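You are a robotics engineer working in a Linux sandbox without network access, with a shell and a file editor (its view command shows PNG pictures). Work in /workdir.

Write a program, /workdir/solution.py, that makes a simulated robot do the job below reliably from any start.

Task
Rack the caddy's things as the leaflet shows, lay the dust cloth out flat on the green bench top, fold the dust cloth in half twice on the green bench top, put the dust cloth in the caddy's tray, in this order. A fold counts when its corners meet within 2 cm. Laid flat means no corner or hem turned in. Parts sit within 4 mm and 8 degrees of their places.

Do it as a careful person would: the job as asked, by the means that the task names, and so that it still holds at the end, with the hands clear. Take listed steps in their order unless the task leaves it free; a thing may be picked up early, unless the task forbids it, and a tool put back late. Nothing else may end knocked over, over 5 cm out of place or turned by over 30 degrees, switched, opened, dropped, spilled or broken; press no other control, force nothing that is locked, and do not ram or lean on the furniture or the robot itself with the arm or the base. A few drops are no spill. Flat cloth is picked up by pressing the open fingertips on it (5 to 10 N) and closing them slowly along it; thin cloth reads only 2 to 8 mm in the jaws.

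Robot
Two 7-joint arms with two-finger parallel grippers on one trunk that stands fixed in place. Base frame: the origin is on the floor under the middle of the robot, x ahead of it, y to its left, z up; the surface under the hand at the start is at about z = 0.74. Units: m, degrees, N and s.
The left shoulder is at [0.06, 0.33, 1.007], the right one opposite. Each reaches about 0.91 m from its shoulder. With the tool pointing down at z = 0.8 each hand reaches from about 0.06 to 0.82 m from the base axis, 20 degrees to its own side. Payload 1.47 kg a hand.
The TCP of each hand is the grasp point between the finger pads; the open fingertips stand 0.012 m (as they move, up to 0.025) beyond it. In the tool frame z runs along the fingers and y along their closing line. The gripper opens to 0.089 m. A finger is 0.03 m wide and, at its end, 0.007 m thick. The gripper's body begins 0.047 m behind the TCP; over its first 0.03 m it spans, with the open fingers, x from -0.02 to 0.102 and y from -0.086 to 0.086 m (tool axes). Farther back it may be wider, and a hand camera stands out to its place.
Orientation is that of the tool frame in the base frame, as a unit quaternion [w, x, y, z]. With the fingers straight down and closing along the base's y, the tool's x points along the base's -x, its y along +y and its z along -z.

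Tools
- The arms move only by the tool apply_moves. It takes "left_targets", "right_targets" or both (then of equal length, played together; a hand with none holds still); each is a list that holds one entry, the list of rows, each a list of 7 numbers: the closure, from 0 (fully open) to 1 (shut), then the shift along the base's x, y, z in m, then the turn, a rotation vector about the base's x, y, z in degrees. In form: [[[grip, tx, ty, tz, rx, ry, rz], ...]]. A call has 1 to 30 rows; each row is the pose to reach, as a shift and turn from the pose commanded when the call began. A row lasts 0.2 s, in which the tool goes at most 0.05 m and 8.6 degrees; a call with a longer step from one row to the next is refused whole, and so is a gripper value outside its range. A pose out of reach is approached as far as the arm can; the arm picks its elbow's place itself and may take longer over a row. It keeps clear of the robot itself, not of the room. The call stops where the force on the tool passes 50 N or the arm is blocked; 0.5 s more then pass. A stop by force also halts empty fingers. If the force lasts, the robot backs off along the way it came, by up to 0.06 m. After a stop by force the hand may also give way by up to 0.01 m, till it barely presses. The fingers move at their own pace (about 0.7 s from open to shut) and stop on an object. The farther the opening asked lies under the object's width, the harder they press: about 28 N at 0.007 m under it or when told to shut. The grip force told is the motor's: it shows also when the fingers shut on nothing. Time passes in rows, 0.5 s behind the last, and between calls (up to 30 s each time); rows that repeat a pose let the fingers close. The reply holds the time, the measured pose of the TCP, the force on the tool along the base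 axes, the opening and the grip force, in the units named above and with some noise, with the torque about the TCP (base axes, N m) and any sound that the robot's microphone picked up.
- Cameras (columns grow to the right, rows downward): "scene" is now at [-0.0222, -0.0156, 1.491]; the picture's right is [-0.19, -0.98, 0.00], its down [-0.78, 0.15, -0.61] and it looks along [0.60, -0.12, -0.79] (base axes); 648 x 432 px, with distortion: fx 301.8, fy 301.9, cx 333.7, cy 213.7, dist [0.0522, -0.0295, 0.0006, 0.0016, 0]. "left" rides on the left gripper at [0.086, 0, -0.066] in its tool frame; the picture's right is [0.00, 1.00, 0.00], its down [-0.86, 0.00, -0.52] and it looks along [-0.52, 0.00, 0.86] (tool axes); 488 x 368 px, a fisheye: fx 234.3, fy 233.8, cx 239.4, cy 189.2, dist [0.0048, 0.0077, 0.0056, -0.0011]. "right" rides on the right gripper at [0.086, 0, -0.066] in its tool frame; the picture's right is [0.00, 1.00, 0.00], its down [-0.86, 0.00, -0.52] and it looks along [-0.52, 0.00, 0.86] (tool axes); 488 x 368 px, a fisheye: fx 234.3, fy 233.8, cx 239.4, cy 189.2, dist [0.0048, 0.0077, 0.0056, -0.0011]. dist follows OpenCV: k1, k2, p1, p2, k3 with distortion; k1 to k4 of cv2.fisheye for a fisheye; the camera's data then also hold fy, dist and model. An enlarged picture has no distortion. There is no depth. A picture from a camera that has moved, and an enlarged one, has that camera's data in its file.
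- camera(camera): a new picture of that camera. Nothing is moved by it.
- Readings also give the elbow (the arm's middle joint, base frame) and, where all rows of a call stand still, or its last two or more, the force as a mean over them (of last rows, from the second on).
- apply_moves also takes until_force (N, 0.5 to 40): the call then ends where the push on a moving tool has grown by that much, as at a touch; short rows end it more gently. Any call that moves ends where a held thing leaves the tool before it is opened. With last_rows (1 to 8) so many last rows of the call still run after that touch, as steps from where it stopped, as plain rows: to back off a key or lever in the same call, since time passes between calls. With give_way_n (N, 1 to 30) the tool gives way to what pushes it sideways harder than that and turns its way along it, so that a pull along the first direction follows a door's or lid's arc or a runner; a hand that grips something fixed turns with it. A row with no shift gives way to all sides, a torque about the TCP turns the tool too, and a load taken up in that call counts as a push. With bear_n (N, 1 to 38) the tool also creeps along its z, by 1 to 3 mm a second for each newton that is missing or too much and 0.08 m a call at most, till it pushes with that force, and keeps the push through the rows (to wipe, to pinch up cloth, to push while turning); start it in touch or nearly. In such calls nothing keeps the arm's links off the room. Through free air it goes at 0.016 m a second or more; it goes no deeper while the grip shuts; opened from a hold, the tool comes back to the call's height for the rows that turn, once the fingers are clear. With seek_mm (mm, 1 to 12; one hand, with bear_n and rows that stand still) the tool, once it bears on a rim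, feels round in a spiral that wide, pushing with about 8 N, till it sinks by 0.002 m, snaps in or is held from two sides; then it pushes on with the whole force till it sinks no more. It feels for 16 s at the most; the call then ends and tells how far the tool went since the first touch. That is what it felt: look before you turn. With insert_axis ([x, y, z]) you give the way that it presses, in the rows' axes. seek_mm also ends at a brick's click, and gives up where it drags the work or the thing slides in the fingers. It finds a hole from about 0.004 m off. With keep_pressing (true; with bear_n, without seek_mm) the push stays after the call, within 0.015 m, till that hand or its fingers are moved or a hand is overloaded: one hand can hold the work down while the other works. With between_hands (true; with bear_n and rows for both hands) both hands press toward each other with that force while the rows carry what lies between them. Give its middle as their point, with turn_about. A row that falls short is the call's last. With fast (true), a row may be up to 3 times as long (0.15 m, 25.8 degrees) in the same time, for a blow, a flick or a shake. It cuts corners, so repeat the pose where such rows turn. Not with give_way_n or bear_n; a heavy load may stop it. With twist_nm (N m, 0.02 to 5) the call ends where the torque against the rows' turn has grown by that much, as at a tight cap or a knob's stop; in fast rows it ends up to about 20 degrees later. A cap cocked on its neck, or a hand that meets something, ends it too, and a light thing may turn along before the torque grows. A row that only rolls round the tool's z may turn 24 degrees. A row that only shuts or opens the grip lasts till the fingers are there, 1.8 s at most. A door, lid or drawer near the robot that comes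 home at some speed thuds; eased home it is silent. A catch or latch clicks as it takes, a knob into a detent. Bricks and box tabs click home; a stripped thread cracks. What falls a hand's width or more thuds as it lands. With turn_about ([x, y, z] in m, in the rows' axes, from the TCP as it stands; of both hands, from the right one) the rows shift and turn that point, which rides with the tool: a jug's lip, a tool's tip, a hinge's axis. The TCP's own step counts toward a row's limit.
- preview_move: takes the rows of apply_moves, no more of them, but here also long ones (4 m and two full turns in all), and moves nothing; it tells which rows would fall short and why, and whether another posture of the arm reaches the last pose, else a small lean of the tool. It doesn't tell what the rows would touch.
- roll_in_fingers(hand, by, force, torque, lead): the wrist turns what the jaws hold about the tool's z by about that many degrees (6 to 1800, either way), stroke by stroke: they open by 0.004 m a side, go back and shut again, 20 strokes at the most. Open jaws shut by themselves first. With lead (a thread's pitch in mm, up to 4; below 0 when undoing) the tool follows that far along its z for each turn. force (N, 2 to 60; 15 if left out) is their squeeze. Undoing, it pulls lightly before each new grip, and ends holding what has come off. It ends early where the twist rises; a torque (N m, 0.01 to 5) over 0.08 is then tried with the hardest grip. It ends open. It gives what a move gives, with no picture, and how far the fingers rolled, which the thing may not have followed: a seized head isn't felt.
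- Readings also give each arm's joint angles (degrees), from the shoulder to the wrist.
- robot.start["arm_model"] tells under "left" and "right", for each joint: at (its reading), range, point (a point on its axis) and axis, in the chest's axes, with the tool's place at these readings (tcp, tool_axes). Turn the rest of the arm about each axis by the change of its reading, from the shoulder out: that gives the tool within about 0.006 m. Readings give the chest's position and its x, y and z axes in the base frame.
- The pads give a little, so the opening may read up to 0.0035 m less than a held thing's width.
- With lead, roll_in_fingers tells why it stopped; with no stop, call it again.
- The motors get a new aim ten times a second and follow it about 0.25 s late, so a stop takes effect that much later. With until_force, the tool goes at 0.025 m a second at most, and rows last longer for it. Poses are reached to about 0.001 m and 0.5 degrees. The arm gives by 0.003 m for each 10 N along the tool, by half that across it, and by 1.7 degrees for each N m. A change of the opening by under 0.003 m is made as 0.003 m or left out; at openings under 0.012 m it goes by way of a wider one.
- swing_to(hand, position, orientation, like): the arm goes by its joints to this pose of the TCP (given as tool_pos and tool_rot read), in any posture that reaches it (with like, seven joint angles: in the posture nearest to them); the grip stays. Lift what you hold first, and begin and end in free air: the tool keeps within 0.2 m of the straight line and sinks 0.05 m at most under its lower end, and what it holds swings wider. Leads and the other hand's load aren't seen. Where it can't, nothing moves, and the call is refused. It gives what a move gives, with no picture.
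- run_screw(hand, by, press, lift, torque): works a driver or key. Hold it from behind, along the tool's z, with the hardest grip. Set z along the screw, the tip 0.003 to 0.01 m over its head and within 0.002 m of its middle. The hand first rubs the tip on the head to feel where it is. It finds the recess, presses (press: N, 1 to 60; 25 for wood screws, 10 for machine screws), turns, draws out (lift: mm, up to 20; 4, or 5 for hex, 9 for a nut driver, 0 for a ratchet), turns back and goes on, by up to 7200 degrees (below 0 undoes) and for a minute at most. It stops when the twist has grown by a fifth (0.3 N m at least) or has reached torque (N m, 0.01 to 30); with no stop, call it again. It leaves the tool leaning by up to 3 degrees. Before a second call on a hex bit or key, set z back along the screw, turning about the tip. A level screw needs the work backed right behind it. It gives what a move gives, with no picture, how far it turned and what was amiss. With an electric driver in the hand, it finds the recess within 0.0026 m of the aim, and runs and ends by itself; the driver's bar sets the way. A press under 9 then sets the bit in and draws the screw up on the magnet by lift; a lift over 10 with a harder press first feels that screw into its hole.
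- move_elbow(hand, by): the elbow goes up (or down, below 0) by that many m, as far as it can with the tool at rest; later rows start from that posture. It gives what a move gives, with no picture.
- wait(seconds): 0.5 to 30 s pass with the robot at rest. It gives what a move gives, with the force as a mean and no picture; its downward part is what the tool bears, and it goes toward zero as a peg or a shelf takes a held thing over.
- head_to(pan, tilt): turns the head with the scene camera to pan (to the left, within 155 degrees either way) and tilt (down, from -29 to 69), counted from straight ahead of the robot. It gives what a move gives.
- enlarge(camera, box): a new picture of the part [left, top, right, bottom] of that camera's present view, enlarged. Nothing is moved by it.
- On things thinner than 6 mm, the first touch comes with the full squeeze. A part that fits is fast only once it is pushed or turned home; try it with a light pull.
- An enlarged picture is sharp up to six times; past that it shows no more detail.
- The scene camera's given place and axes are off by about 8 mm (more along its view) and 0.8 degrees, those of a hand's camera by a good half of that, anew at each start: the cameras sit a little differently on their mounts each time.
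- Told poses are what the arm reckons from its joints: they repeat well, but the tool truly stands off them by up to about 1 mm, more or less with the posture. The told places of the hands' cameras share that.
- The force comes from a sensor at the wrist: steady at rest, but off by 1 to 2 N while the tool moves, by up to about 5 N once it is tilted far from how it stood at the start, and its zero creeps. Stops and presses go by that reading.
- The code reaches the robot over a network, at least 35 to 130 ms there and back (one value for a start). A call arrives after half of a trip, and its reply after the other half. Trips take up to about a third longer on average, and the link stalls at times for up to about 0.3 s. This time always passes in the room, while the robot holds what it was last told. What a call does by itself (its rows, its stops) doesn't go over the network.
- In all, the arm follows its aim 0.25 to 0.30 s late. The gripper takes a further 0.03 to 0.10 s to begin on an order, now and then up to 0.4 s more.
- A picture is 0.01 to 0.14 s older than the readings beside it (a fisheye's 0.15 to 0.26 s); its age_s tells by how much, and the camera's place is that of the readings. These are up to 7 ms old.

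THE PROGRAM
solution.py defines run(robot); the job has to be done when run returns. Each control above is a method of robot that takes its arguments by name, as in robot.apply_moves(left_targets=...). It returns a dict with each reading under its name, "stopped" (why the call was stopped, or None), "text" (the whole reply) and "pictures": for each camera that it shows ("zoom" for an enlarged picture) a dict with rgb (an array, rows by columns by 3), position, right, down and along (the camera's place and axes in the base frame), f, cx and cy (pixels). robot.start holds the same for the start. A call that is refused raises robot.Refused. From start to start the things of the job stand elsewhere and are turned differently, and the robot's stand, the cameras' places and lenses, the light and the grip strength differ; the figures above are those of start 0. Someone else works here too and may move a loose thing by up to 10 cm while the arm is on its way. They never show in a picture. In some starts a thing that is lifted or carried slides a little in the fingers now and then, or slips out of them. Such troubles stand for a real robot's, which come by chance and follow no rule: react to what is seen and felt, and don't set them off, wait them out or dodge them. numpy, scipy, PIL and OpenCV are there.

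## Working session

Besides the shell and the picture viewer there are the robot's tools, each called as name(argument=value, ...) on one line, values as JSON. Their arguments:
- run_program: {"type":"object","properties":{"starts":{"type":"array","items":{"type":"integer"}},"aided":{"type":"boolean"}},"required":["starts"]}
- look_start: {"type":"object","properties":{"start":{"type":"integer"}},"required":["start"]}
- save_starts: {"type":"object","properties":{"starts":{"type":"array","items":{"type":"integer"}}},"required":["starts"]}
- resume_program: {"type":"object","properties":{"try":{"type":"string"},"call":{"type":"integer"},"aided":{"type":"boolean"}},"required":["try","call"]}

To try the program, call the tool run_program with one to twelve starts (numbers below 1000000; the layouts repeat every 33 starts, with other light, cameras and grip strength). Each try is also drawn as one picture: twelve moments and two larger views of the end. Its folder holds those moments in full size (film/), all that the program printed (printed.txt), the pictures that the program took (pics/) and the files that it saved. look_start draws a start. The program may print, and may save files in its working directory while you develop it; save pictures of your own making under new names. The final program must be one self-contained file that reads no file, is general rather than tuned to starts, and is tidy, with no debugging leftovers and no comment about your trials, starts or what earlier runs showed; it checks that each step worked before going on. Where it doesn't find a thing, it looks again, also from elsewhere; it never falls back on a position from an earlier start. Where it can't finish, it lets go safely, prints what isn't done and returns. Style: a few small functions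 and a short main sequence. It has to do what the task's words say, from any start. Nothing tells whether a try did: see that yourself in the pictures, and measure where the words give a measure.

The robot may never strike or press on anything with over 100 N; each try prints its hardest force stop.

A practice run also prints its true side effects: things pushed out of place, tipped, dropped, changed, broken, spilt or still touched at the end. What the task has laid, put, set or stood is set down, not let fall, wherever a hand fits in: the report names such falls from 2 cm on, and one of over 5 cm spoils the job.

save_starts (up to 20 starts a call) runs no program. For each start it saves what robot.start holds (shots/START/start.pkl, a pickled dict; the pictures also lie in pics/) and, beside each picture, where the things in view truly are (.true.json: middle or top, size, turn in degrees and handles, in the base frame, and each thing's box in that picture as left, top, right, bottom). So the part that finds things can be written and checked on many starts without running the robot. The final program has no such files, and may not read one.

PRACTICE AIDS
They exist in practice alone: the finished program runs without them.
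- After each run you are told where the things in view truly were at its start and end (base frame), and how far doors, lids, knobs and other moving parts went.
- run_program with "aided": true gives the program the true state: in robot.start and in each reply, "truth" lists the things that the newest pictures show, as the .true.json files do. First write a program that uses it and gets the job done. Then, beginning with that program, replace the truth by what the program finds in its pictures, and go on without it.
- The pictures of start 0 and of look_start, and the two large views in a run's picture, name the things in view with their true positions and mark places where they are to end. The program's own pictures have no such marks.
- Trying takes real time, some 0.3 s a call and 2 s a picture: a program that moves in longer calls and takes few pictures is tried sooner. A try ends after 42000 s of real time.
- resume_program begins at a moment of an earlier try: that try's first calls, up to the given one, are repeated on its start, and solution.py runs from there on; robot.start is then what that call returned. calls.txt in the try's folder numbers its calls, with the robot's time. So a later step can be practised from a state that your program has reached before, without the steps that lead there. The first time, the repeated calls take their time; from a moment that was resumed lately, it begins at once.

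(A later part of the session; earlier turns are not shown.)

run_program(starts=[709,710,711,712,713,714,715,716,717,718,719,720])

```text
start 709: the program ran to its end; ended at 505 s after 263 calls; force stops 0; side effects: none; picture: runs/063_start709/film.png
truly, at the start (base frame, m): blue tester pot middle [0.532, -0.4, 0.774], turned -81.0 degrees; green tester pot middle [0.676, -0.377, 0.774], turned -81.0 degrees; red tester pot middle [0.699, -0.521, 0.774], turned -81.0 degrees; roller sleeve middle [0.627, -0.533, 0.796], turned -171.0 degrees; roller sleeve middle [0.555, -0.544, 0.796], turned -171.0 degrees; yellow edging tape middle [0.655, -0.454, 0.758], turned -171.0 degrees; purple edging tape middle [0.576, -0.467, 0.758], turned -171.0 degrees; sanding sponge middle [0.604, -0.388, 0.783], turned 99.0 degrees; dust cloth middle [0.597, 0.217, 0.757], its own corners [[0.738, 0.283, 0.745], [0.537, 0.346, 0.745], [0.446, 0.163, 0.755], [0.661, 0.088, 0.745]], 43% lying open; green bench top top [0.721, -0.12, 0.74], turned -90.0 degrees; caddy's tray top [0.615, -0.46, 0.746], turned -171.0 degrees; paint caddy middle [0.624, -0.517, 0.775], turned -171.0 degrees
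truly, at the end (base frame, m): blue tester pot middle [0.706, -0.595, 0.774], turned 6.0 degrees; green tester pot middle [0.635, -0.606, 0.774], turned -7.0 degrees; red tester pot middle [0.564, -0.619, 0.774], turned -40.0 degrees; roller sleeve middle [0.733, -0.647, 0.816], turned -174.0 degrees; roller sleeve middle [0.556, -0.677, 0.816], turned -170.0 degrees; yellow edging tape middle [0.68, -0.656, 0.778], turned 158.0 degrees; purple edging tape middle [0.68, -0.656, 0.802], turned 176.0 degrees; sanding sponge middle [0.614, -0.667, 0.783], turned 10.0 degrees; dust cloth middle [0.622, -0.457, 0.753], its own corners [[0.68, -0.363, 0.747], [0.669, -0.366, 0.749], [0.673, -0.364, 0.751], [0.677, -0.372, 0.753]], 25% lying open; green bench top top [0.721, -0.12, 0.74], turned -90.0 degrees; caddy's tray top [0.611, -0.462, 0.746], turned -170.0 degrees

start 710: the program ran to its end; ended at 519 s after 268 calls; force stops 0; side effects: none; picture: runs/063_start710/film.png
truly, at the start (base frame, m): blue tester pot middle [0.702, -0.507, 0.774], turned 85.0 degrees; green tester pot middle [0.557, -0.494, 0.774], turned 85.0 degrees; red tester pot middle [0.57, -0.348, 0.774], turned 85.0 degrees; roller sleeve middle [0.643, -0.355, 0.796], turned -5.0 degrees; roller sleeve middle [0.715, -0.361, 0.796], turned -5.0 degrees; yellow edging tape middle [0.596, -0.424, 0.758], turned -5.0 degrees; purple edging tape middle [0.676, -0.431, 0.758], turned -5.0 degrees; sanding sponge middle [0.63, -0.5, 0.783], turned -95.0 degrees; dust cloth middle [0.727, 0.344, 0.757], its own corners [[0.842, 0.449, 0.745], [0.631, 0.448, 0.745], [0.6, 0.247, 0.755], [0.827, 0.24, 0.745]], 43% lying open; green bench top top [0.821, -0.02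, 0.74], turned -90.0 degrees; caddy's tray top [0.636, -0.428, 0.746], turned -5.0 degrees; paint caddy middle [0.641, -0.371, 0.775], turned -5.0 degrees
truly, at the end (base frame, m): blue tester pot middle [0.578, -0.276, 0.774], turned -6.0 degrees; green tester pot middle [0.651, -0.283, 0.774], turned 5.0 degrees; red tester pot middle [0.723, -0.289, 0.774], turned 60.0 degrees; roller sleeve middle [0.566, -0.219, 0.816], turned -5.0 degrees; roller sleeve middle [0.744, -0.235, 0.816], turned -6.0 degrees; yellow edging tape middle [0.62, -0.223, 0.778], turned 39.0 degrees; purple edging tape middle [0.62, -0.223, 0.802], turned 9.0 degrees; sanding sponge middle [0.685, -0.229, 0.783], turned -5.0 degrees; dust cloth middle [0.642, -0.417, 0.752], its own corners [[0.558, -0.338, 0.747], [0.559, -0.35, 0.749], [0.56, -0.343, 0.749], [0.564, -0.342, 0.752]], 26% lying open; green bench top top [0.821, -0.02, 0.74], turned -90.0 degrees; caddy's tray top [0.636, -0.428, 0.746], turned -5.0 degrees

start 711: the program ran to its end; ended at 544 s after 273 calls; force stops 0; side effects: none; picture: runs/063_start711/film.png
truly, at the start (base frame, m): blue tester pot middle [0.545, -0.002, 0.774], turned -88.0 degrees; green tester pot middle [0.69, 0.004, 0.774], turned -88.0 degrees; red tester pot middle [0.697, -0.142, 0.774], turned -88.0 degrees; roller sleeve middle [0.624, -0.145, 0.796], turned -178.0 degrees; roller sleeve middle [0.551, -0.148, 0.796], turned -178.0 degrees; yellow edging tape middle [0.661, -0.07, 0.758], turned -178.0 degrees; purple edging tape middle [0.581, -0.074, 0.758], turned -178.0 degrees; sanding sponge middle [0.618, 0.001, 0.783], turned 92.0 degrees; dust cloth middle [0.691, 0.281, 0.757], its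 own corners [[0.827, 0.359, 0.745], [0.621, 0.404, 0.745], [0.546, 0.215, 0.755], [0.766, 0.158, 0.745]], 42% lying open; green bench top top [0.821, 0.03, 0.74], turned -90.0 degrees; caddy's tray top [0.621, -0.072, 0.746], turned -178.0 degrees; paint caddy middle [0.623, -0.129, 0.775], turned -178.0 degrees; cloth tray middle [0.691, 0.279, 0.748], turned -104.0 degrees
truly, at the end (base frame, m): blue tester pot middle [0.695, -0.223, 0.774], turned -2.0 degrees; green tester pot middle [0.623, -0.226, 0.774], turned -4.0 degrees; red tester pot middle [0.552, -0.228, 0.774], turned -45.0 degrees; roller sleeve middle [0.537, -0.285, 0.816], turned -179.0 degrees; roller sleeve middle [0.715, -0.278, 0.816], turned 157.0 degrees; yellow edging tape middle [0.661, -0.281, 0.778], turned 156.0 degrees; purple edging tape middle [0.661, -0.281, 0.802], turned 177.0 degrees; sanding sponge middle [0.597, -0.284, 0.783], turned 2.0 degrees; dust cloth middle [0.612, -0.065, 0.754], its own corners [[0.531, 0.005, 0.747], [0.532, -0.003, 0.749], [0.533, -0.004, 0.75], [0.538, 0.003, 0.751]], 24% lying open; green bench top top [0.821, 0.03, 0.74], turned -90.0 degrees; caddy's tray top [0.618, -0.078, 0.746], turned -178.0 degrees

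start 712: the program ran to its end; ended at 484 s after 247 calls; force stops 0; side effects: none; picture: runs/063_start712/film.png
truly, at the start (base frame, m): blue tester pot middle [0.523, -0.328, 0.774], turned -118.0 degrees; green tester pot middle [0.652, -0.396, 0.774], turned -118.0 degrees; red tester pot middle [0.584, -0.525, 0.774], turned -118.0 degrees; roller sleeve middle [0.52, -0.491, 0.796], turned 152.0 degrees; roller sleeve middle [0.455, -0.457, 0.796], turned 152.0 degrees; yellow edging tape middle [0.589, -0.445, 0.758], turned 152.0 degrees; purple edging tape middle [0.518, -0.408, 0.758], turned 152.0 degrees; sanding sponge middle [0.588, -0.362, 0.783], turned 62.0 degrees; dust cloth middle [0.611, 0.321, 0.757], its own corners [[0.735, 0.415, 0.745], [0.525, 0.434, 0.745], [0.475, 0.236, 0.755], [0.701, 0.208, 0.745]], 43% lying open; green bench top top [0.771, -0.02, 0.74], turned -90.0 degrees; caddy's tray top [0.554, -0.426, 0.746], turned 152.0 degrees; paint caddy middle [0.527, -0.477, 0.775], turned 152.0 degrees; cloth tray middle [0.611, 0.318, 0.748], turned -96.0 degrees; leaflet middle [0.878, -0.059, 0.873], turned -83.0 degrees
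truly, at the end (base frame, m): blue tester pot middle [0.547, -0.589, 0.774], turned -22.0 degrees; green tester pot middle [0.485, -0.555, 0.774], turned -36.0 degrees; red tester pot middle [0.421, -0.521, 0.774], turned -71.0 degrees; roller sleeve middle [0.538, -0.648, 0.816], turned 154.0 degrees; roller sleeve middle [0.38, -0.563, 0.816], turned 154.0 degrees; yellow edging tape middle [0.49, -0.622, 0.778], turned 123.0 degrees; purple edging tape middle [0.49, -0.622, 0.802], turned 144.0 degrees; sanding sponge middle [0.432, -0.591, 0.783], turned -28.0 degrees; dust cloth middle [0.559, -0.413, 0.754], its own corners [[0.522, -0.314, 0.747], [0.516, -0.322, 0.748], [0.516, -0.318, 0.749], [0.518, -0.315, 0.754]], 25% lying open; green bench top top [0.771, -0.02, 0.74], turned -90.0 degrees; caddy's tray top [0.554, -0.426, 0.746], turned 152.0 degrees

start 713: the program ran to its end; ended at 498 s after 263 calls; force stops 0; side effects: none; picture: runs/063_start713/film.png
truly, at the start (base frame, m): blue tester pot middle [0.787, -0.318, 0.774], turned 178.0 degrees; green tester pot middle [0.781, -0.463, 0.774], turned 178.0 degrees; red tester pot middle [0.636, -0.458, 0.774], turned 178.0 degrees; roller sleeve middle [0.638, -0.385, 0.796], turned 88.0 degrees; roller sleeve middle [0.641, -0.312, 0.796], turned 88.0 degrees; yellow edging tape middle [0.71, -0.428, 0.758], turned 88.0 degrees; purple edging tape middle [0.713, -0.348, 0.758], turned 88.0 degrees; sanding sponge middle [0.784, -0.39, 0.783], turned -2.0 degrees; dust cloth middle [0.533, 0.374, 0.757], its own corners [[0.66, 0.465, 0.745], [0.451, 0.49, 0.745], [0.394, 0.294, 0.755], [0.619, 0.26, 0.745]], 43% lying open; green bench top top [0.671,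 0.03, 0.74], turned -90.0 degrees; caddy's tray top [0.711, -0.388, 0.746], turned 88.0 degrees
truly, at the end (base frame, m): blue tester pot middle [0.555, -0.458, 0.774], turned -88.0 degrees; green tester pot middle [0.555, -0.388, 0.774], turned -95.0 degrees; red tester pot middle [0.555, -0.316, 0.774], turned -90.0 degrees; roller sleeve middle [0.5, -0.297, 0.816], turned 94.0 degrees; roller sleeve middle [0.5, -0.476, 0.816], turned 91.0 degrees; yellow edging tape middle [0.499, -0.422, 0.778], turned 61.0 degrees; purple edging tape middle [0.499, -0.422, 0.802], turned 83.0 degrees; sanding sponge middle [0.498, -0.358, 0.783], turned 90.0 degrees; dust cloth middle [0.721, -0.385, 0.758], its own corners [[0.786, -0.301, 0.747], [0.777, -0.304, 0.75], [0.782, -0.302, 0.75], [0.785, -0.31, 0.753]], 22% lying open; green bench top top [0.671, 0.03, 0.74], turned -90.0 degrees; caddy's tray top [0.703, -0.387, 0.746], turned 90.0 degrees

start 714: the program ran to its end; ended at 522 s after 273 calls; force stops 0; side effects: none; picture: runs/063_start714/film.png
truly, at the start (base frame, m): blue tester pot middle [0.635, -0.641, 0.774], turned 32.0 degrees; green tester pot middle [0.556, -0.518, 0.774], turned 32.0 degrees; red tester pot middle [0.68, -0.44, 0.774], turned 32.0 degrees; roller sleeve middle [0.719, -0.501, 0.796], turned -58.0 degrees; roller sleeve middle [0.758, -0.563, 0.796], turned -58.0 degrees; yellow edging tape middle [0.636, -0.506, 0.758], turned -58.0 degrees; purple edging tape middle [0.679, -0.574, 0.758], turned -58.0 degrees; sanding sponge middle [0.595, -0.579, 0.783], turned -148.0 degrees; dust cloth middle [0.609, 0.321, 0.757], its own corners [[0.723, 0.427, 0.745], [0.513, 0.425, 0.745],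 [0.482, 0.224, 0.755], [0.71, 0.219, 0.745]], 42% lying open; green bench top top [0.771, -0.02, 0.74], turned -90.0 degrees; caddy's tray top [0.657, -0.54, 0.746], turned -58.0 degrees; paint caddy middle [0.705, -0.51, 0.775], turned -58.0 degrees
truly, at the end (base frame, m): blue tester pot middle [0.742, -0.403, 0.774], turned -53.0 degrees; green tester pot middle [0.779, -0.465, 0.774], turned -41.0 degrees; red tester pot middle [0.817, -0.526, 0.774], turned 7.0 degrees; roller sleeve middle [0.781, -0.358, 0.816], turned -49.0 degrees; roller sleeve middle [0.875, -0.512, 0.816], turned -51.0 degrees; yellow edging tape middle [0.809, -0.404, 0.778], turned -2.0 degrees; purple edging tape middle [0.809, -0.404, 0.802], turned -46.0 degrees; sanding sponge middle [0.843, -0.46, 0.783], turned -58.0 degrees; dust cloth middle [0.673, -0.531, 0.753], its own corners [[0.689, -0.422, 0.747], [0.681, -0.429, 0.749], [0.679, -0.429, 0.75], [0.686, -0.431, 0.754]], 24% lying open; green bench top top [0.771, -0.02, 0.74], turned -90.0 degrees; caddy's tray top [0.656, -0.542, 0.746], turned -58.0 degrees

start 715: the program ran to its end; ended at 489 s after 259 calls; force stops 0; side effects: none; picture: runs/063_start715/film.png
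truly, at the start (base frame, m): blue tester pot middle [0.574, -0.645, 0.774], turned 54.0 degrees; green tester pot middle [0.455, -0.56, 0.774], turned 54.0 degrees; red tester pot middle [0.54, -0.441, 0.774], turned 54.0 degrees; roller sleeve middle [0.6, -0.484, 0.796], turned -36.0 degrees; roller sleeve middle [0.659, -0.526, 0.796], turned -36.0 degrees; yellow edging tape middle [0.524, -0.52, 0.758], turned -36.0 degrees; purple edging tape middle [0.59, -0.566, 0.758], turned -36.0 degrees; sanding sponge middle [0.514, -0.602, 0.783], turned -126.0 degrees; dust cloth middle [0.645, 0.242, 0.757], its own corners [[0.751, 0.356, 0.745], [0.541, 0.339, 0.745], [0.525, 0.135, 0.755], [0.753, 0.147, 0.745]], 43% lying open; green bench top top [0.771, -0.02, 0.74], turned -90.0 degrees; caddy's tray top [0.557, -0.543, 0.746], turned -36.0 degrees; cloth tray middle [0.645, 0.24, 0.748], turned -86.0 degrees
truly, at the end (base frame, m): blue tester pot middle [0.584, -0.388, 0.774], turned -37.0 degrees; green tester pot middle [0.643, -0.43, 0.774], turned -29.0 degrees; red tester pot middle [0.701, -0.472, 0.774], turned 28.0 degrees; roller sleeve middle [0.603, -0.332, 0.816], turned -37.0 degrees; roller sleeve middle [0.748, -0.438, 0.816], turned -36.0 degrees; yellow edging tape middle [0.647, -0.363, 0.778], turned 8.0 degrees; purple edging tape middle [0.648, -0.364, 0.802], turned -16.0 degrees; sanding sponge middle [0.699, -0.402, 0.783], turned -36.0 degrees; dust cloth middle [0.561, -0.536, 0.754], its own corners [[0.53, -0.43, 0.747], [0.527, -0.44, 0.749], [0.528, -0.439, 0.75], [0.539, -0.441, 0.755]], 23% lying open; green bench top top [0.771, -0.02, 0.74], turned -90.0 degrees; caddy's tray top [0.556, -0.548, 0.746], turned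 -36.0 degrees

start 716: the program ran to its end; ended at 560 s after 284 calls; force stops 0; side effects: none; picture: runs/063_start716/film.png
truly, at the start (base frame, m): blue tester pot middle [0.722, -0.531, 0.774], turned 70.0 degrees; green tester pot middle [0.584, -0.481, 0.774], turned 70.0 degrees; red tester pot middle [0.634, -0.344, 0.774], turned 70.0 degrees; roller sleeve middle [0.703, -0.369, 0.796], turned -20.0 degrees; roller sleeve middle [0.771, -0.394, 0.796], turned -20.0 degrees; yellow edging tape middle [0.64, -0.424, 0.758], turned -20.0 degrees; purple edging tape middle [0.716, -0.451, 0.758], turned -20.0 degrees; sanding sponge middle [0.653, -0.506, 0.783], turned -110.0 degrees; dust cloth middle [0.64, 0.154, 0.757], its own corners [[0.772, 0.238, 0.745], [0.564, 0.274, 0.745], [0.498, 0.081, 0.755], [0.721, 0.035, 0.745]], 43% lying open; green bench top top [0.771, -0.12, 0.74], turned -90.0 degrees; caddy's tray top [0.678, -0.437, 0.746], turned -20.0 degrees; cloth tray middle [0.64, 0.152, 0.748], turned -101.0 degrees
truly, at the end (base frame, m): blue tester pot middle [0.655, -0.273, 0.774], turned -15.0 degrees; green tester pot middle [0.723, -0.298, 0.774], turned -10.0 degrees; red tester pot middle [0.793, -0.322, 0.774], turned 47.0 degrees; roller sleeve middle [0.657, -0.214, 0.816], turned -19.0 degrees; roller sleeve middle [0.828, -0.275, 0.816], turned -3.0 degrees; yellow edging tape middle [0.708, -0.232, 0.778], turned 28.0 degrees; purple edging tape middle [0.709, -0.232, 0.802], turned 5.0 degrees; sanding sponge middle [0.769, -0.254, 0.783], turned -20.0 degrees; dust cloth middle [0.68, -0.425, 0.753], its own corners [[0.624, -0.33, 0.747], [0.622, -0.339, 0.749], [0.623, -0.329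, 0.75], [0.624, -0.332, 0.752]], 25% lying open; green bench top top [0.771, -0.12, 0.74], turned -90.0 degrees; caddy's tray top [0.675, -0.435, 0.746], turned -20.0 degrees

start 717: the program ran to its end; ended at 475 s after 252 calls; force stops 0; side effects: none; picture: runs/063_start717/film.png
truly, at the start (base frame, m): blue tester pot middle [0.62, -0.74, 0.774], turned 59.0 degrees; green tester pot middle [0.495, -0.665, 0.774], turned 59.0 degrees; red tester pot middle [0.57, -0.54, 0.774], turned 59.0 degrees; roller sleeve middle [0.632, -0.577, 0.796], turned -31.0 degrees; roller sleeve middle [0.695, -0.614, 0.796], turned -31.0 degrees; yellow edging tape middle [0.561, -0.619, 0.758], turned -31.0 degrees; purple edging tape middle [0.629, -0.66, 0.758], turned -31.0 degrees; sanding sponge middle [0.558, -0.702, 0.783], turned -121.0 degrees; dust cloth middle [0.733, 0.254, 0.757], its own corners [[0.849, 0.359, 0.745], [0.639, 0.36, 0.745], [0.605, 0.159, 0.755], [0.833, 0.15, 0.745]], 42% lying open; green bench top top [0.771, -0.12, 0.74], turned -90.0 degrees; caddy's tray top [0.595, -0.64, 0.746], turned -31.0 degrees; paint caddy middle [0.624, -0.591, 0.775], turned -31.0 degrees
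truly, at the end (base frame, m): blue tester pot middle [0.603, -0.476, 0.774], turned -30.0 degrees; green tester pot middle [0.665, -0.513, 0.774], turned -24.0 degrees; red tester pot middle [0.727, -0.549, 0.774], turned 34.0 degrees; roller sleeve middle [0.616, -0.418, 0.816], turned -31.0 degrees; roller sleeve middle [0.771, -0.509, 0.816], turned -30.0 degrees; yellow edging tape middle [0.662, -0.445, 0.778], turned 20.0 degrees; purple edging tape middle [0.662, -0.445, 0.802], turned -16.0 degrees; sanding sponge middle [0.719, -0.479, 0.783], turned -30.0 degrees; dust cloth middle [0.6, -0.634, 0.754], its own corners [[0.573, -0.533, 0.747], [0.569, -0.541, 0.75], [0.558, -0.535, 0.754], [0.574, -0.531, 0.752]], 25% lying open; green bench top top [0.771, -0.12, 0.74], turned -90.0 degrees; caddy's tray top [0.592, -0.639, 0.746], turned -30.0 degrees

start 718: the program ran to its end; ended at 594 s after 294 calls; force stops 0; side effects: none; picture: runs/063_start718/film.png
truly, at the start (base frame, m): blue tester pot middle [0.608, -0.199, 0.774], turned -99.0 degrees; green tester pot middle [0.753, -0.222, 0.774], turned -99.0 degrees; red tester pot middle [0.73, -0.366, 0.774], turned -99.0 degrees; roller sleeve middle [0.658, -0.355, 0.796], turned 171.0 degrees; roller sleeve middle [0.586, -0.343, 0.796], turned 171.0 degrees; yellow edging tape middle [0.709, -0.289, 0.758], turned 171.0 degrees; purple edging tape middle [0.629, -0.276, 0.758], turned 171.0 degrees; sanding sponge middle [0.68, -0.21, 0.783], turned 81.0 degrees; dust cloth middle [0.714, 0.413, 0.757], its own corners [[0.841, 0.505, 0.745], [0.631, 0.528, 0.745], [0.577, 0.331, 0.755], [0.802, 0.299, 0.745]], 43% lying open; green bench top top [0.821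, 0.03, 0.74], turned -90.0 degrees; caddy's tray top [0.669, -0.282, 0.746], turned 171.0 degrees; paint caddy middle [0.66, -0.339, 0.775], turned 171.0 degrees
truly, at the end (base frame, m): blue tester pot middle [0.715, -0.445, 0.774], turned -8.0 degrees; green tester pot middle [0.644, -0.434, 0.774], turned -15.0 degrees; red tester pot middle [0.573, -0.423, 0.774], turned -50.0 degrees; roller sleeve middle [0.724, -0.502, 0.816], turned 174.0 degrees; roller sleeve middle [0.548, -0.475, 0.816], turned 174.0 degrees; yellow edging tape middle [0.67, -0.495, 0.778], turned 141.0 degrees; purple edging tape middle [0.67, -0.495, 0.802], turned 162.0 degrees; sanding sponge middle [0.606, -0.485, 0.783], turned -9.0 degrees; dust cloth middle [0.668, -0.28, 0.754], its own corners [[0.601, -0.195, 0.747], [0.598, -0.207, 0.749], [0.598, -0.202, 0.75], [0.603, -0.199, 0.752]], 24% lying open; green bench top top [0.821, 0.03, 0.74], turned -90.0 degrees; caddy's tray top [0.668, -0.288, 0.746], turned 171.0 degrees

start 719: the program ran to its end; ended at 527 s after 262 calls; force stops 0; side effects: none; picture: runs/063_start719/film.png
truly, at the start (base frame, m): blue tester pot middle [0.507, -0.251, 0.774], turned 4.0 degrees; green tester pot middle [0.496, -0.105, 0.774], turned 4.0 degrees; red tester pot middle [0.642, -0.095, 0.774], turned 4.0 degrees; roller sleeve middle [0.647, -0.168, 0.796], turned -86.0 degrees; roller sleeve middle [0.652, -0.24, 0.796], turned -86.0 degrees; yellow edging tape middle [0.571, -0.133, 0.758], turned -86.0 degrees; purple edging tape middle [0.577, -0.213, 0.758], turned -86.0 degrees; sanding sponge middle [0.501, -0.178, 0.783], turned -176.0 degrees; dust cloth middle [0.643, 0.312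, 0.757], its own corners [[0.699, 0.457, 0.745], [0.51, 0.363, 0.745], [0.571, 0.168, 0.755], [0.778, 0.263, 0.745]], 43% lying open; green bench top top [0.721, 0.03, 0.74], turned -90.0 degrees; caddy's tray top [0.574, -0.173, 0.746], turned -86.0 degrees; paint caddy middle [0.631, -0.169, 0.775], turned -86.0 degrees; cloth tray middle [0.644, 0.31, 0.748], turned -65.0 degrees
truly, at the end (base frame, m): blue tester pot middle [0.713, -0.094, 0.774], turned 97.0 degrees; green tester pot middle [0.719, -0.166, 0.774], turned 88.0 degrees; red tester pot middle [0.722, -0.238, 0.774], turned 86.0 degrees; roller sleeve middle [0.769, -0.073, 0.816], turned -82.0 degrees; roller sleeve middle [0.779, -0.252, 0.816], turned -82.0 degrees; yellow edging tape middle [0.773, -0.127, 0.778], turned -115.0 degrees; purple edging tape middle [0.773, -0.127, 0.802], turned -94.0 degrees; sanding sponge middle [0.778, -0.193, 0.783], turned -87.0 degrees; dust cloth middle [0.573, -0.159, 0.754], its own corners [[0.487, -0.096, 0.747], [0.487, -0.104, 0.748], [0.485, -0.097, 0.749], [0.495, -0.1, 0.753]], 24% lying open; green bench top top [0.721, 0.03, 0.74], turned -90.0 degrees; caddy's tray top [0.571, -0.174, 0.746], turned -87.0 degrees

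start 720: the program ran to its end; ended at 528 s after 268 calls; force stops 0; side effects: none; picture: runs/063_start720/film.png
truly, at the start (base frame, m): blue tester pot middle [0.552, -0.232, 0.774], turned -120.0 degrees; green tester pot middle [0.679, -0.304, 0.774], turned -120.0 degrees; red tester pot middle [0.607, -0.431, 0.774], turned -120.0 degrees; roller sleeve middle [0.543, -0.395, 0.796], turned 150.0 degrees; roller sleeve middle [0.48, -0.359, 0.796], turned 150.0 degrees; yellow edging tape middle [0.614, -0.351, 0.758], turned 150.0 degrees; purple edging tape middle [0.544, -0.312, 0.758], turned 150.0 degrees; sanding sponge middle [0.615, -0.268, 0.783], turned 60.0 degrees; dust cloth middle [0.653, 0.313, 0.757], its own corners [[0.779, 0.406, 0.745], [0.569, 0.428, 0.745], [0.516, 0.231, 0.755], [0.742, 0.2, 0.745]], 43% lying open; green bench top top [0.671, -0.02, 0.74], turned -90.0 degrees; caddy's tray top [0.579, -0.331, 0.746], turned 150.0 degrees; paint caddy middle [0.551, -0.381, 0.775], turned 150.0 degrees; cloth tray middle [0.653, 0.311, 0.748], turned -97.0 degrees
truly, at the end (base frame, m): blue tester pot middle [0.567, -0.501, 0.774], turned -24.0 degrees; green tester pot middle [0.505, -0.465, 0.774], turned -42.0 degrees; red tester pot middle [0.443, -0.429, 0.774], turned -74.0 degrees; roller sleeve middle [0.4, -0.468, 0.816], turned 149.0 degrees; roller sleeve middle [0.554, -0.558, 0.816], turned 150.0 degrees; yellow edging tape middle [0.508, -0.533, 0.778], turned 124.0 degrees; purple edging tape middle [0.508, -0.533, 0.802], turned 144.0 degrees; sanding sponge middle [0.451, -0.5, 0.783], turned -30.0 degrees; dust cloth middle [0.581, -0.328, 0.751], its own corners [[0.542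, -0.221, 0.747], [0.538, -0.227, 0.749], [0.541, -0.222, 0.75], [0.545, -0.226, 0.752]], 27% lying open; green bench top top [0.671, -0.02, 0.74], turned -90.0 degrees; caddy's tray top [0.579, -0.337, 0.746], turned 150.0 degrees
```

```bash
cd /workdir; ls runs/063_start709; cat runs/063_start7*/printed.txt | sort | uniq -c; cat > /tmp/j.py <<'E'
import numpy as np, itertools
# start: tray (x,y,yaw), pots b,g,r, sleeves, tapes, sponge(+yaw), cloth middle, corners
D={
709:((.611,-.462,-170),[(.706,-.595),(.635,-.606),(.564,-.619),(.733,-.647),(.556,-.677),(.68,-.656),(.68,-.656),(.614,-.667)],10,(.622,-.457),[[0.68,-0.363,0.747],[0.669,-0.366,0.749],[0.673,-0.364,0.751],[0.677,-0.372,0.753]]),
710:((.636,-.428,-5),[(.578,-.276),(.651,-.283),(.723,-.289),(.566,-.219),(.744,-.235),(.62,-.223),(.62,-.223),(.685,-.229)],-5,(.642,-.417),[[0.558,-0.338,0.747],[0.559,-0.35,0.749],[0.56,-0.343,0.749],[0.564,-0.342,0.752]]),
711:((.618,-.078,-178),[(.695,-.223),(.623,-.226),(.552,-.228),(.715,-.278),(.537,-.285),(.661,-.281),(.661,-.281),(.597,-.284)],2,(.612,-.065),[[0.531,0.005,0.747],[0.532,-0.003,0.749],[0.533,-0.004,0.75],[0.538,0.003,0.751]]),
712:((.554,-.426,152),[(.547,-.589),(.485,-.555),(.421,-.521),(.538,-.648),(.38,-.563),(.49,-.622),(.49,-.622),(.432,-.591)],-28,(.559,-.413),[[0.522,-0.314,0.747],[0.516,-0.322,0.748],[0.516,-0.318,0.749],[0.518,-0.315,0.754]]),
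713:((.703,-.387,90),[(.555,-.458),(.555,-.388),(.555,-.316),(.5,-.476),(.5,-.297),(.499,-.422),(.499,-.422),(.498,-.358)],90,(.721,-.385),[[0.786,-0.301,0.747],[0.777,-0.304,0.75],[0.782,-0.302,0.75],[0.785,-0.31,0.753]]),
714:((.656,-.542,-58),[(.742,-.403),(.779,-.465),(.817,-.526),(.781,-.358),(.875,-.512),(.809,-.404),(.809,-.404),(.843,-.46)],-58,(.673,-.531),[[0.689,-0.422,0.747],[0.681,-0.429,0.749],[0.679,-0.429,0.75],[0.686,-0.431,0.754]]),
715:((.556,-.548,-36),[(.584,-.388),(.643,-.43),(.701,-.472),(.603,-.332),(.748,-.438),(.647,-.363),(.648,-.364),(.699,-.402)],-36,(.561,-.536),[[0.53,-0.43,0.747],[0.527,-0.44,0.749],[0.528,-0.439,0.75],[0.539,-0.441,0.755]]),
716:((.675,-.435,-20),[(.655,-.273),(.723,-.298),(.793,-.322),(.657,-.214),(.828,-.275),(.708,-.232),(.709,-.232),(.769,-.254)],-20,(.68,-.425),[[0.624,-0.33,0.747],[0.622,-0.339,0.749],[0.623,-0.329,0.75],[0.624,-0.332,0.752]]),
717:((.592,-.639,-30),[(.603,-.476),(.665,-.513),(.727,-.549),(.616,-.418),(.771,-.509),(.662,-.445),(.662,-.445),(.719,-.479)],-30,(.6,-.634),[[0.573,-0.533,0.747],[0.569,-0.541,0.75],[0.558,-0.535,0.754],[0.574,-0.531,0.752]]),
718:((.668,-.288,171),[(.715,-.445),(.644,-.434),(.573,-.423),(.724,-.502),(.548,-.475),(.67,-.495),(.67,-.495),(.606,-.485)],-9,(.668,-.28),[[0.601,-0.195,0.747],[0.598,-0.207,0.749],[0.598,-0.202,0.75],[0.603,-0.199,0.752]]),
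719:((.571,-.174,-87),[(.713,-.094),(.719,-.166),(.722,-.238),(.769,-.073),(.779,-.252),(.773,-.127),(.773,-.127),(.778,-.193)],-87,(.573,-.159),[[0.487,-0.096,0.747],[0.487,-0.104,0.748],[0.485,-0.097,0.749],[0.495,-0.1,0.753]]),
720:((.579,-.337,150),[(.567,-.501),(.505,-.465),(.443,-.429),(.554,-.558),(.4,-.468),(.508,-.533),(.508,-.533),(.451,-.5)],-30,(.581,-.328),[[0.542,-0.221,0.747],[0.538,-0.227,0.749],[0.541,-0.222,0.75],[0.545,-0.226,0.752]]),
}
R=lambda a:np.array([[np.cos(a),np.sin(a)],[-np.sin(a),np.cos(a)]])
L={s:(np.array(d[1])-d[0][:2])@R(np.radians(d[0][2])).T*1000 for s,d in D.items()}
m=np.median(list(L.values()),0); print(m.round(0).tolist())
for s,d in D.items():
    c=np.array(d[4])*1000
    print(s,'parts max %.1f'%np.linalg.norm(L[s]-m,axis=1).max(),'sponge',(d[2]-d[0][2]+90)%180-90,'spread %.0f'%max(np.linalg.norm(a-b) for a,b in itertools.combinations(c,2)),'cloth',((np.array(d[3])-d[0][:2])@R(np.radians(d[0][2])).T*1000).round(0), 'corners',((c[:,:2]/1000-d[0][:2])@R(np.radians(d[0][2])).T*1000).mean(0).round(0))
E
python3 /tmp/j.py; grep -n "TRAY\b\|TRAY_\|SLOTS\|Kind(" solution.py | head -20
```

```text
calls.txt
film
film.png
pics
printed.txt
solution.py
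[[-72.0, 147.0], [0.0, 146.0], [72.0, 147.0], [-89.0, 203.0], [90.0, 203.0], [-36.0, 203.0], [-36.0, 203.0], [30.0, 203.0]]
709 parts max 2.8 sponge 0 spread 12 cloth [-12.  -3.] corners [-79. -83.]
710 parts max 2.5 sponge 0 spread 12 cloth [ 5. 11.] corners [-83.  78.]
711 parts max 2.9 sponge 0 spread 10 cloth [  6. -13.] corners [ 82. -81.]
712 parts max 1.2 sponge 0 spread 10 cloth [  2. -14.] corners [ 83. -79.]
713 parts max 2.4 sponge 0 spread 11 cloth [  2. -18.] corners [ 83. -80.]
714 parts max 1.6 sponge 0 spread 13 cloth [-0. 20.] corners [-82.  84.]
715 parts max 2.0 sponge 0 spread 16 cloth [-3. 13.] corners [-85.  75.]
716 parts max 3.5 sponge 0 spread 10 cloth [ 1. 11.] corners [-84.  79.]
717 parts max 1.2 sponge 0 spread 17 cloth [4. 8.] corners [-72.  78.]
718 parts max 1.7 sponge 0 spread 13 cloth [ 1. -8.] corners [ 81. -76.]
719 parts max 3.0 sponge 0 spread 11 cloth [-15.   3.] corners [-79. -78.]
720 parts max 2.5 sponge 0 spread 8 cloth [ 3. -9.] corners [ 89. -79.]
369:TRAY_Z, RACK_Z, WALL_Z, PIN_Z = 0.746, 0.766, 0.776, 0.811
417:    Thing("sponge", (176, 148, 47), SPONGE, 0.024, 0.075, 0.011, (0.03, 0.2033), TRAY_Z, RACK_Z, round=False),
420:    Thing("blue pot", (91, 101, 129), POT, 0.042, 0.056, 0.005, (-0.072, 0.1468), TRAY_Z, RACK_Z),
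421:    Thing("green pot", (83, 119, 63), POT, 0.042, 0.056, 0.005, (0, 0.1468), TRAY_Z, RACK_Z),
422:    Thing("red pot", (155, 70, 56), POT, 0.042, 0.056, 0.005, (0.072, 0.1468), TRAY_Z, RACK_Z)]
484:        for floor in (TRAY_Z, RACK_Z):
1208:    return in_reach("right", Pose(*xy, TRAY_Z + z, yaw + 90, *lean * unit(yaw), 0))
1267:    laid = Outline(look_down(rig, tray, bearing("right", tray)), tray, 0.105, TRAY_Z + 0.005, survey.frame[2])
```

View /workdir/runs/063_start713/film.png

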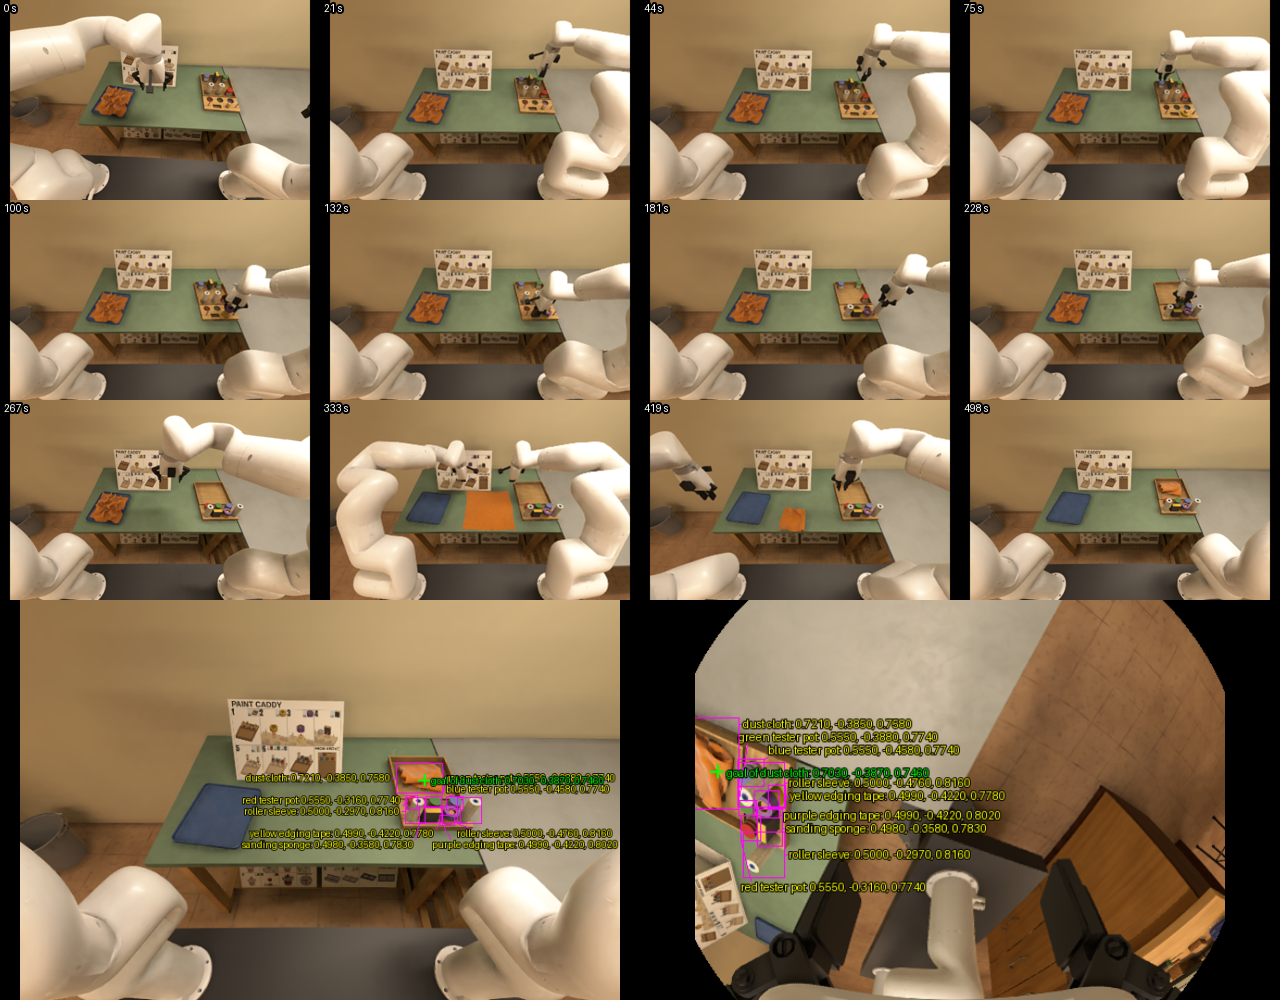

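```bash
cd /workdir/dev; cat zz.py | head -30; ./py zz.py 063 709,710,711,712,713,714,715,716,717,718,719,720 1; cat src/g_job.py
```

```text
"""zz.py RUN starts idx,idx: crops round the cloth in the zoom pictures counted from the end"""
import sys,cv2,numpy as np,glob
R=[]
for s in sys.argv[2].split(','):
    Z=sorted(glob.glob(f'/workdir/runs/{sys.argv[1]}_start{s}/pics/*_zoom.png')); T=[]
    for i in sys.argv[3].split(','):
        im=cv2.imread(Z[-int(i)]); f=im.astype(float)+1
        m=((f[...,2]/f[...,1]>1.5)&(f[...,2]/f[...,0]>3.3)&(f[...,2]>110)).astype(np.uint8)
        m=cv2.morphologyEx(m,cv2.MORPH_OPEN,np.ones((9,9))); n,l,st,c=cv2.connectedComponentsWithStats(m); k=1+st[1:,4].argmax() if n>1 else 0
        x,y,w,h=st[k,:4]; r=int(max(w,h)*0.6); p=cv2.getRectSubPix(im,(2*r,2*r),(float(x+w/2),float(y+h/2)))
        p=cv2.resize(p,(400,400),interpolation=cv2.INTER_CUBIC); cv2.putText(p,f'{s} {Z[-int(i)][-12:-9]}',(4,20),0,.7,(255,255,255),2); T.append(p)
    R.append(np.vstack(T))
cv2.imwrite('/tmp/a.png',np.hstack(R))


# ------------------------------------------------------------------ the job

def clear_zone(rig, survey, edge):
    """Makes room for the spread cloth between its heap and the caddy; gives that zone and the new survey."""
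    caddy_limit = placed(CADDY_CORNERS, survey.frame)[:, 1].max() + CLOTH / 2 + 0.05
    y = min(find_heap(rig, edge).rim[:, 1].min() - CLOTH / 2 - 0.045, np.clip(caddy_limit, -0.05, 0))
    survey = slide_caddy(rig, survey, survey.frame - (0, max(caddy_limit - y, 0), 0))
    zone = Zone(bench_edge(look_down(rig, np.array([edge + 0.15, y])), y), y)
    push_back_leaflet(rig, zone)
    return zone, survey


def fold_twice(rig, zone, outline):
    """Folds the spread cloth; gives the outline of the packet."""
    pinch_middle(rig, outline)
    fold_again(rig, zone, fold_once(rig, zone))
    withdraw(rig)
    return see_packet(rig, zone)


def stow_packet(rig, zone, survey):
    """Lays the folded cloth in the caddy's tray; gives the survey made before."""
    survey = survey_caddy(rig, survey.frame, survey.racked)
    lift_packet(rig, draw_to_edge(rig, zone))
    carry_packet(rig, survey)
    lay_packet(rig, survey.frame)
    tray = survey.frame[:2]
    laid = Outline(look_down(rig, tray, bearing("right", tray)), tray, 0.105, TRAY_Z + 0.005, survey.frame[2])
    if laid.area < 0.15 * CLOTH ** 2:
        raise Failed("the cloth does not lie in the tray")
    return survey


def do_job(rig):
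    """Does the steps one after another, pausing after each."""
    rig.park("left")
    survey = survey_caddy(rig, calibrate(rig))
    home, edge = survey.frame, bench_edge(rig.view("scene"), 0)
    survey = rack_things(rig, survey, edge)
    yield
    zone, survey = clear_zone(rig, survey, edge)
    outline = spread_cloth(rig, zone)
    yield
    fold_twice(rig, zone, outline)
    yield
    survey = stow_packet(rig, zone, survey)
    yield
    slide_caddy(rig, survey, home)
    yield


def run(robot):
    rig = Rig(robot)
    to_do = ["rack the things", "lay the cloth flat", "fold it twice", "put it in the tray", "slide the caddy back"]
    try:
        for _ in do_job(rig):
            to_do.pop(0)
    except Exception as failure:
        print(f"Stopped, because {failure}. Not done: {', '.join(to_do)}.")
        with suppress(Failed):
            set_down(rig)
    for hand in SIDE:
        with suppress(Failed):
            rig.park(hand)
```

View /tmp/a.png

```text
read_image /tmp/a.png failed: ret.returncode=1, ret.stderr=b'convert: the picture is 4800x400 pixels; each side may be at most 4096\n'
```

```bash
cd /workdir/dev; python3 -c "
import cv2,numpy as np
a=cv2.imread('/tmp/a.png'); cv2.imwrite('/tmp/a.png',np.vstack([a[:,i*1600:(i+1)*1600] for i in range(3)]))"
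```

```text
(no output)
```

View /tmp/a.png

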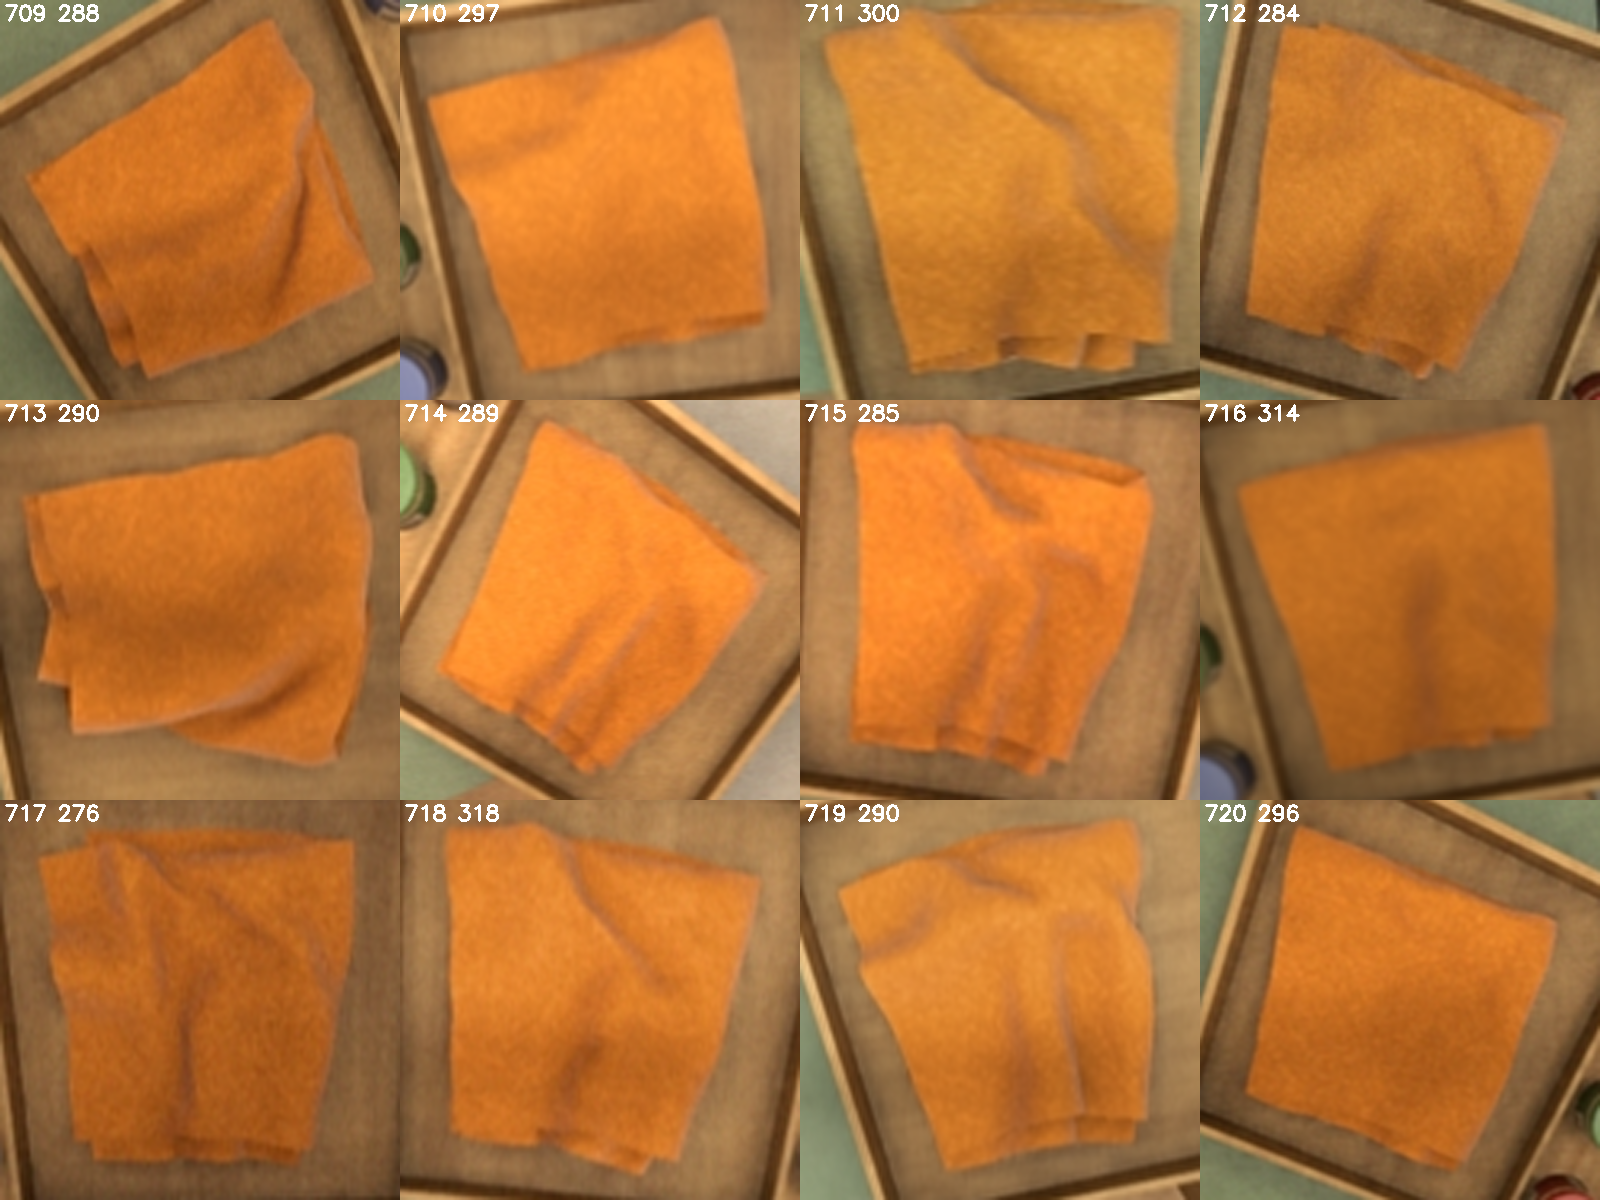

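```bash
cd /workdir; head -5 runs/063_start718/calls.txt | cut -c1-200; for d in runs/063_start*; do echo $d $(wc -l < $d/calls.txt) $(ls $d/pics/*_zoom.png | sed 's/.*\///;s/_zoom.png//' | tail -9 | tr '\n' ' ') $(grep -ciE "slip|left the|thud|drop" $d/calls.txt); done; cut -d' ' -f4- runs/063_start*/calls.txt | sed 's/[-0-9.]\+//g' | sort | uniq -c | sort -rn | head -20 | cut -c1-160
```

```text
1 3.6 s swing_to
2 4.8 s head_to
3 8.8 s swing_to
4 8.9 s camera
5 13.2 s swing_to
runs/063_start709 263 181 183 186 210 222 261 265 273 288 0
runs/063_start710 268 179 182 206 218 231 269 274 281 297 0
runs/063_start711 273 194 196 199 222 234 273 277 285 300 0
runs/063_start712 247 163 179 182 206 218 257 261 269 284 0
runs/063_start713 263 183 185 188 212 224 263 267 275 290 0
runs/063_start714 273 182 184 187 211 223 262 266 274 289 0
runs/063_start715 259 178 180 183 207 219 258 262 270 285 0
runs/063_start716 284 207 209 212 236 248 286 291 298 314 0
runs/063_start717 252 168 170 173 197 209 248 253 260 276 0
runs/063_start718 294 201 204 228 240 252 291 295 303 318 0
runs/063_start719 262 183 185 188 212 224 263 267 275 290 0
runs/063_start720 268 189 191 194 218 230 269 273 281 296 0
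   2370 apply_moves
    518 camera
    194 swing_to
    112 enlarge
     12 head_to
```

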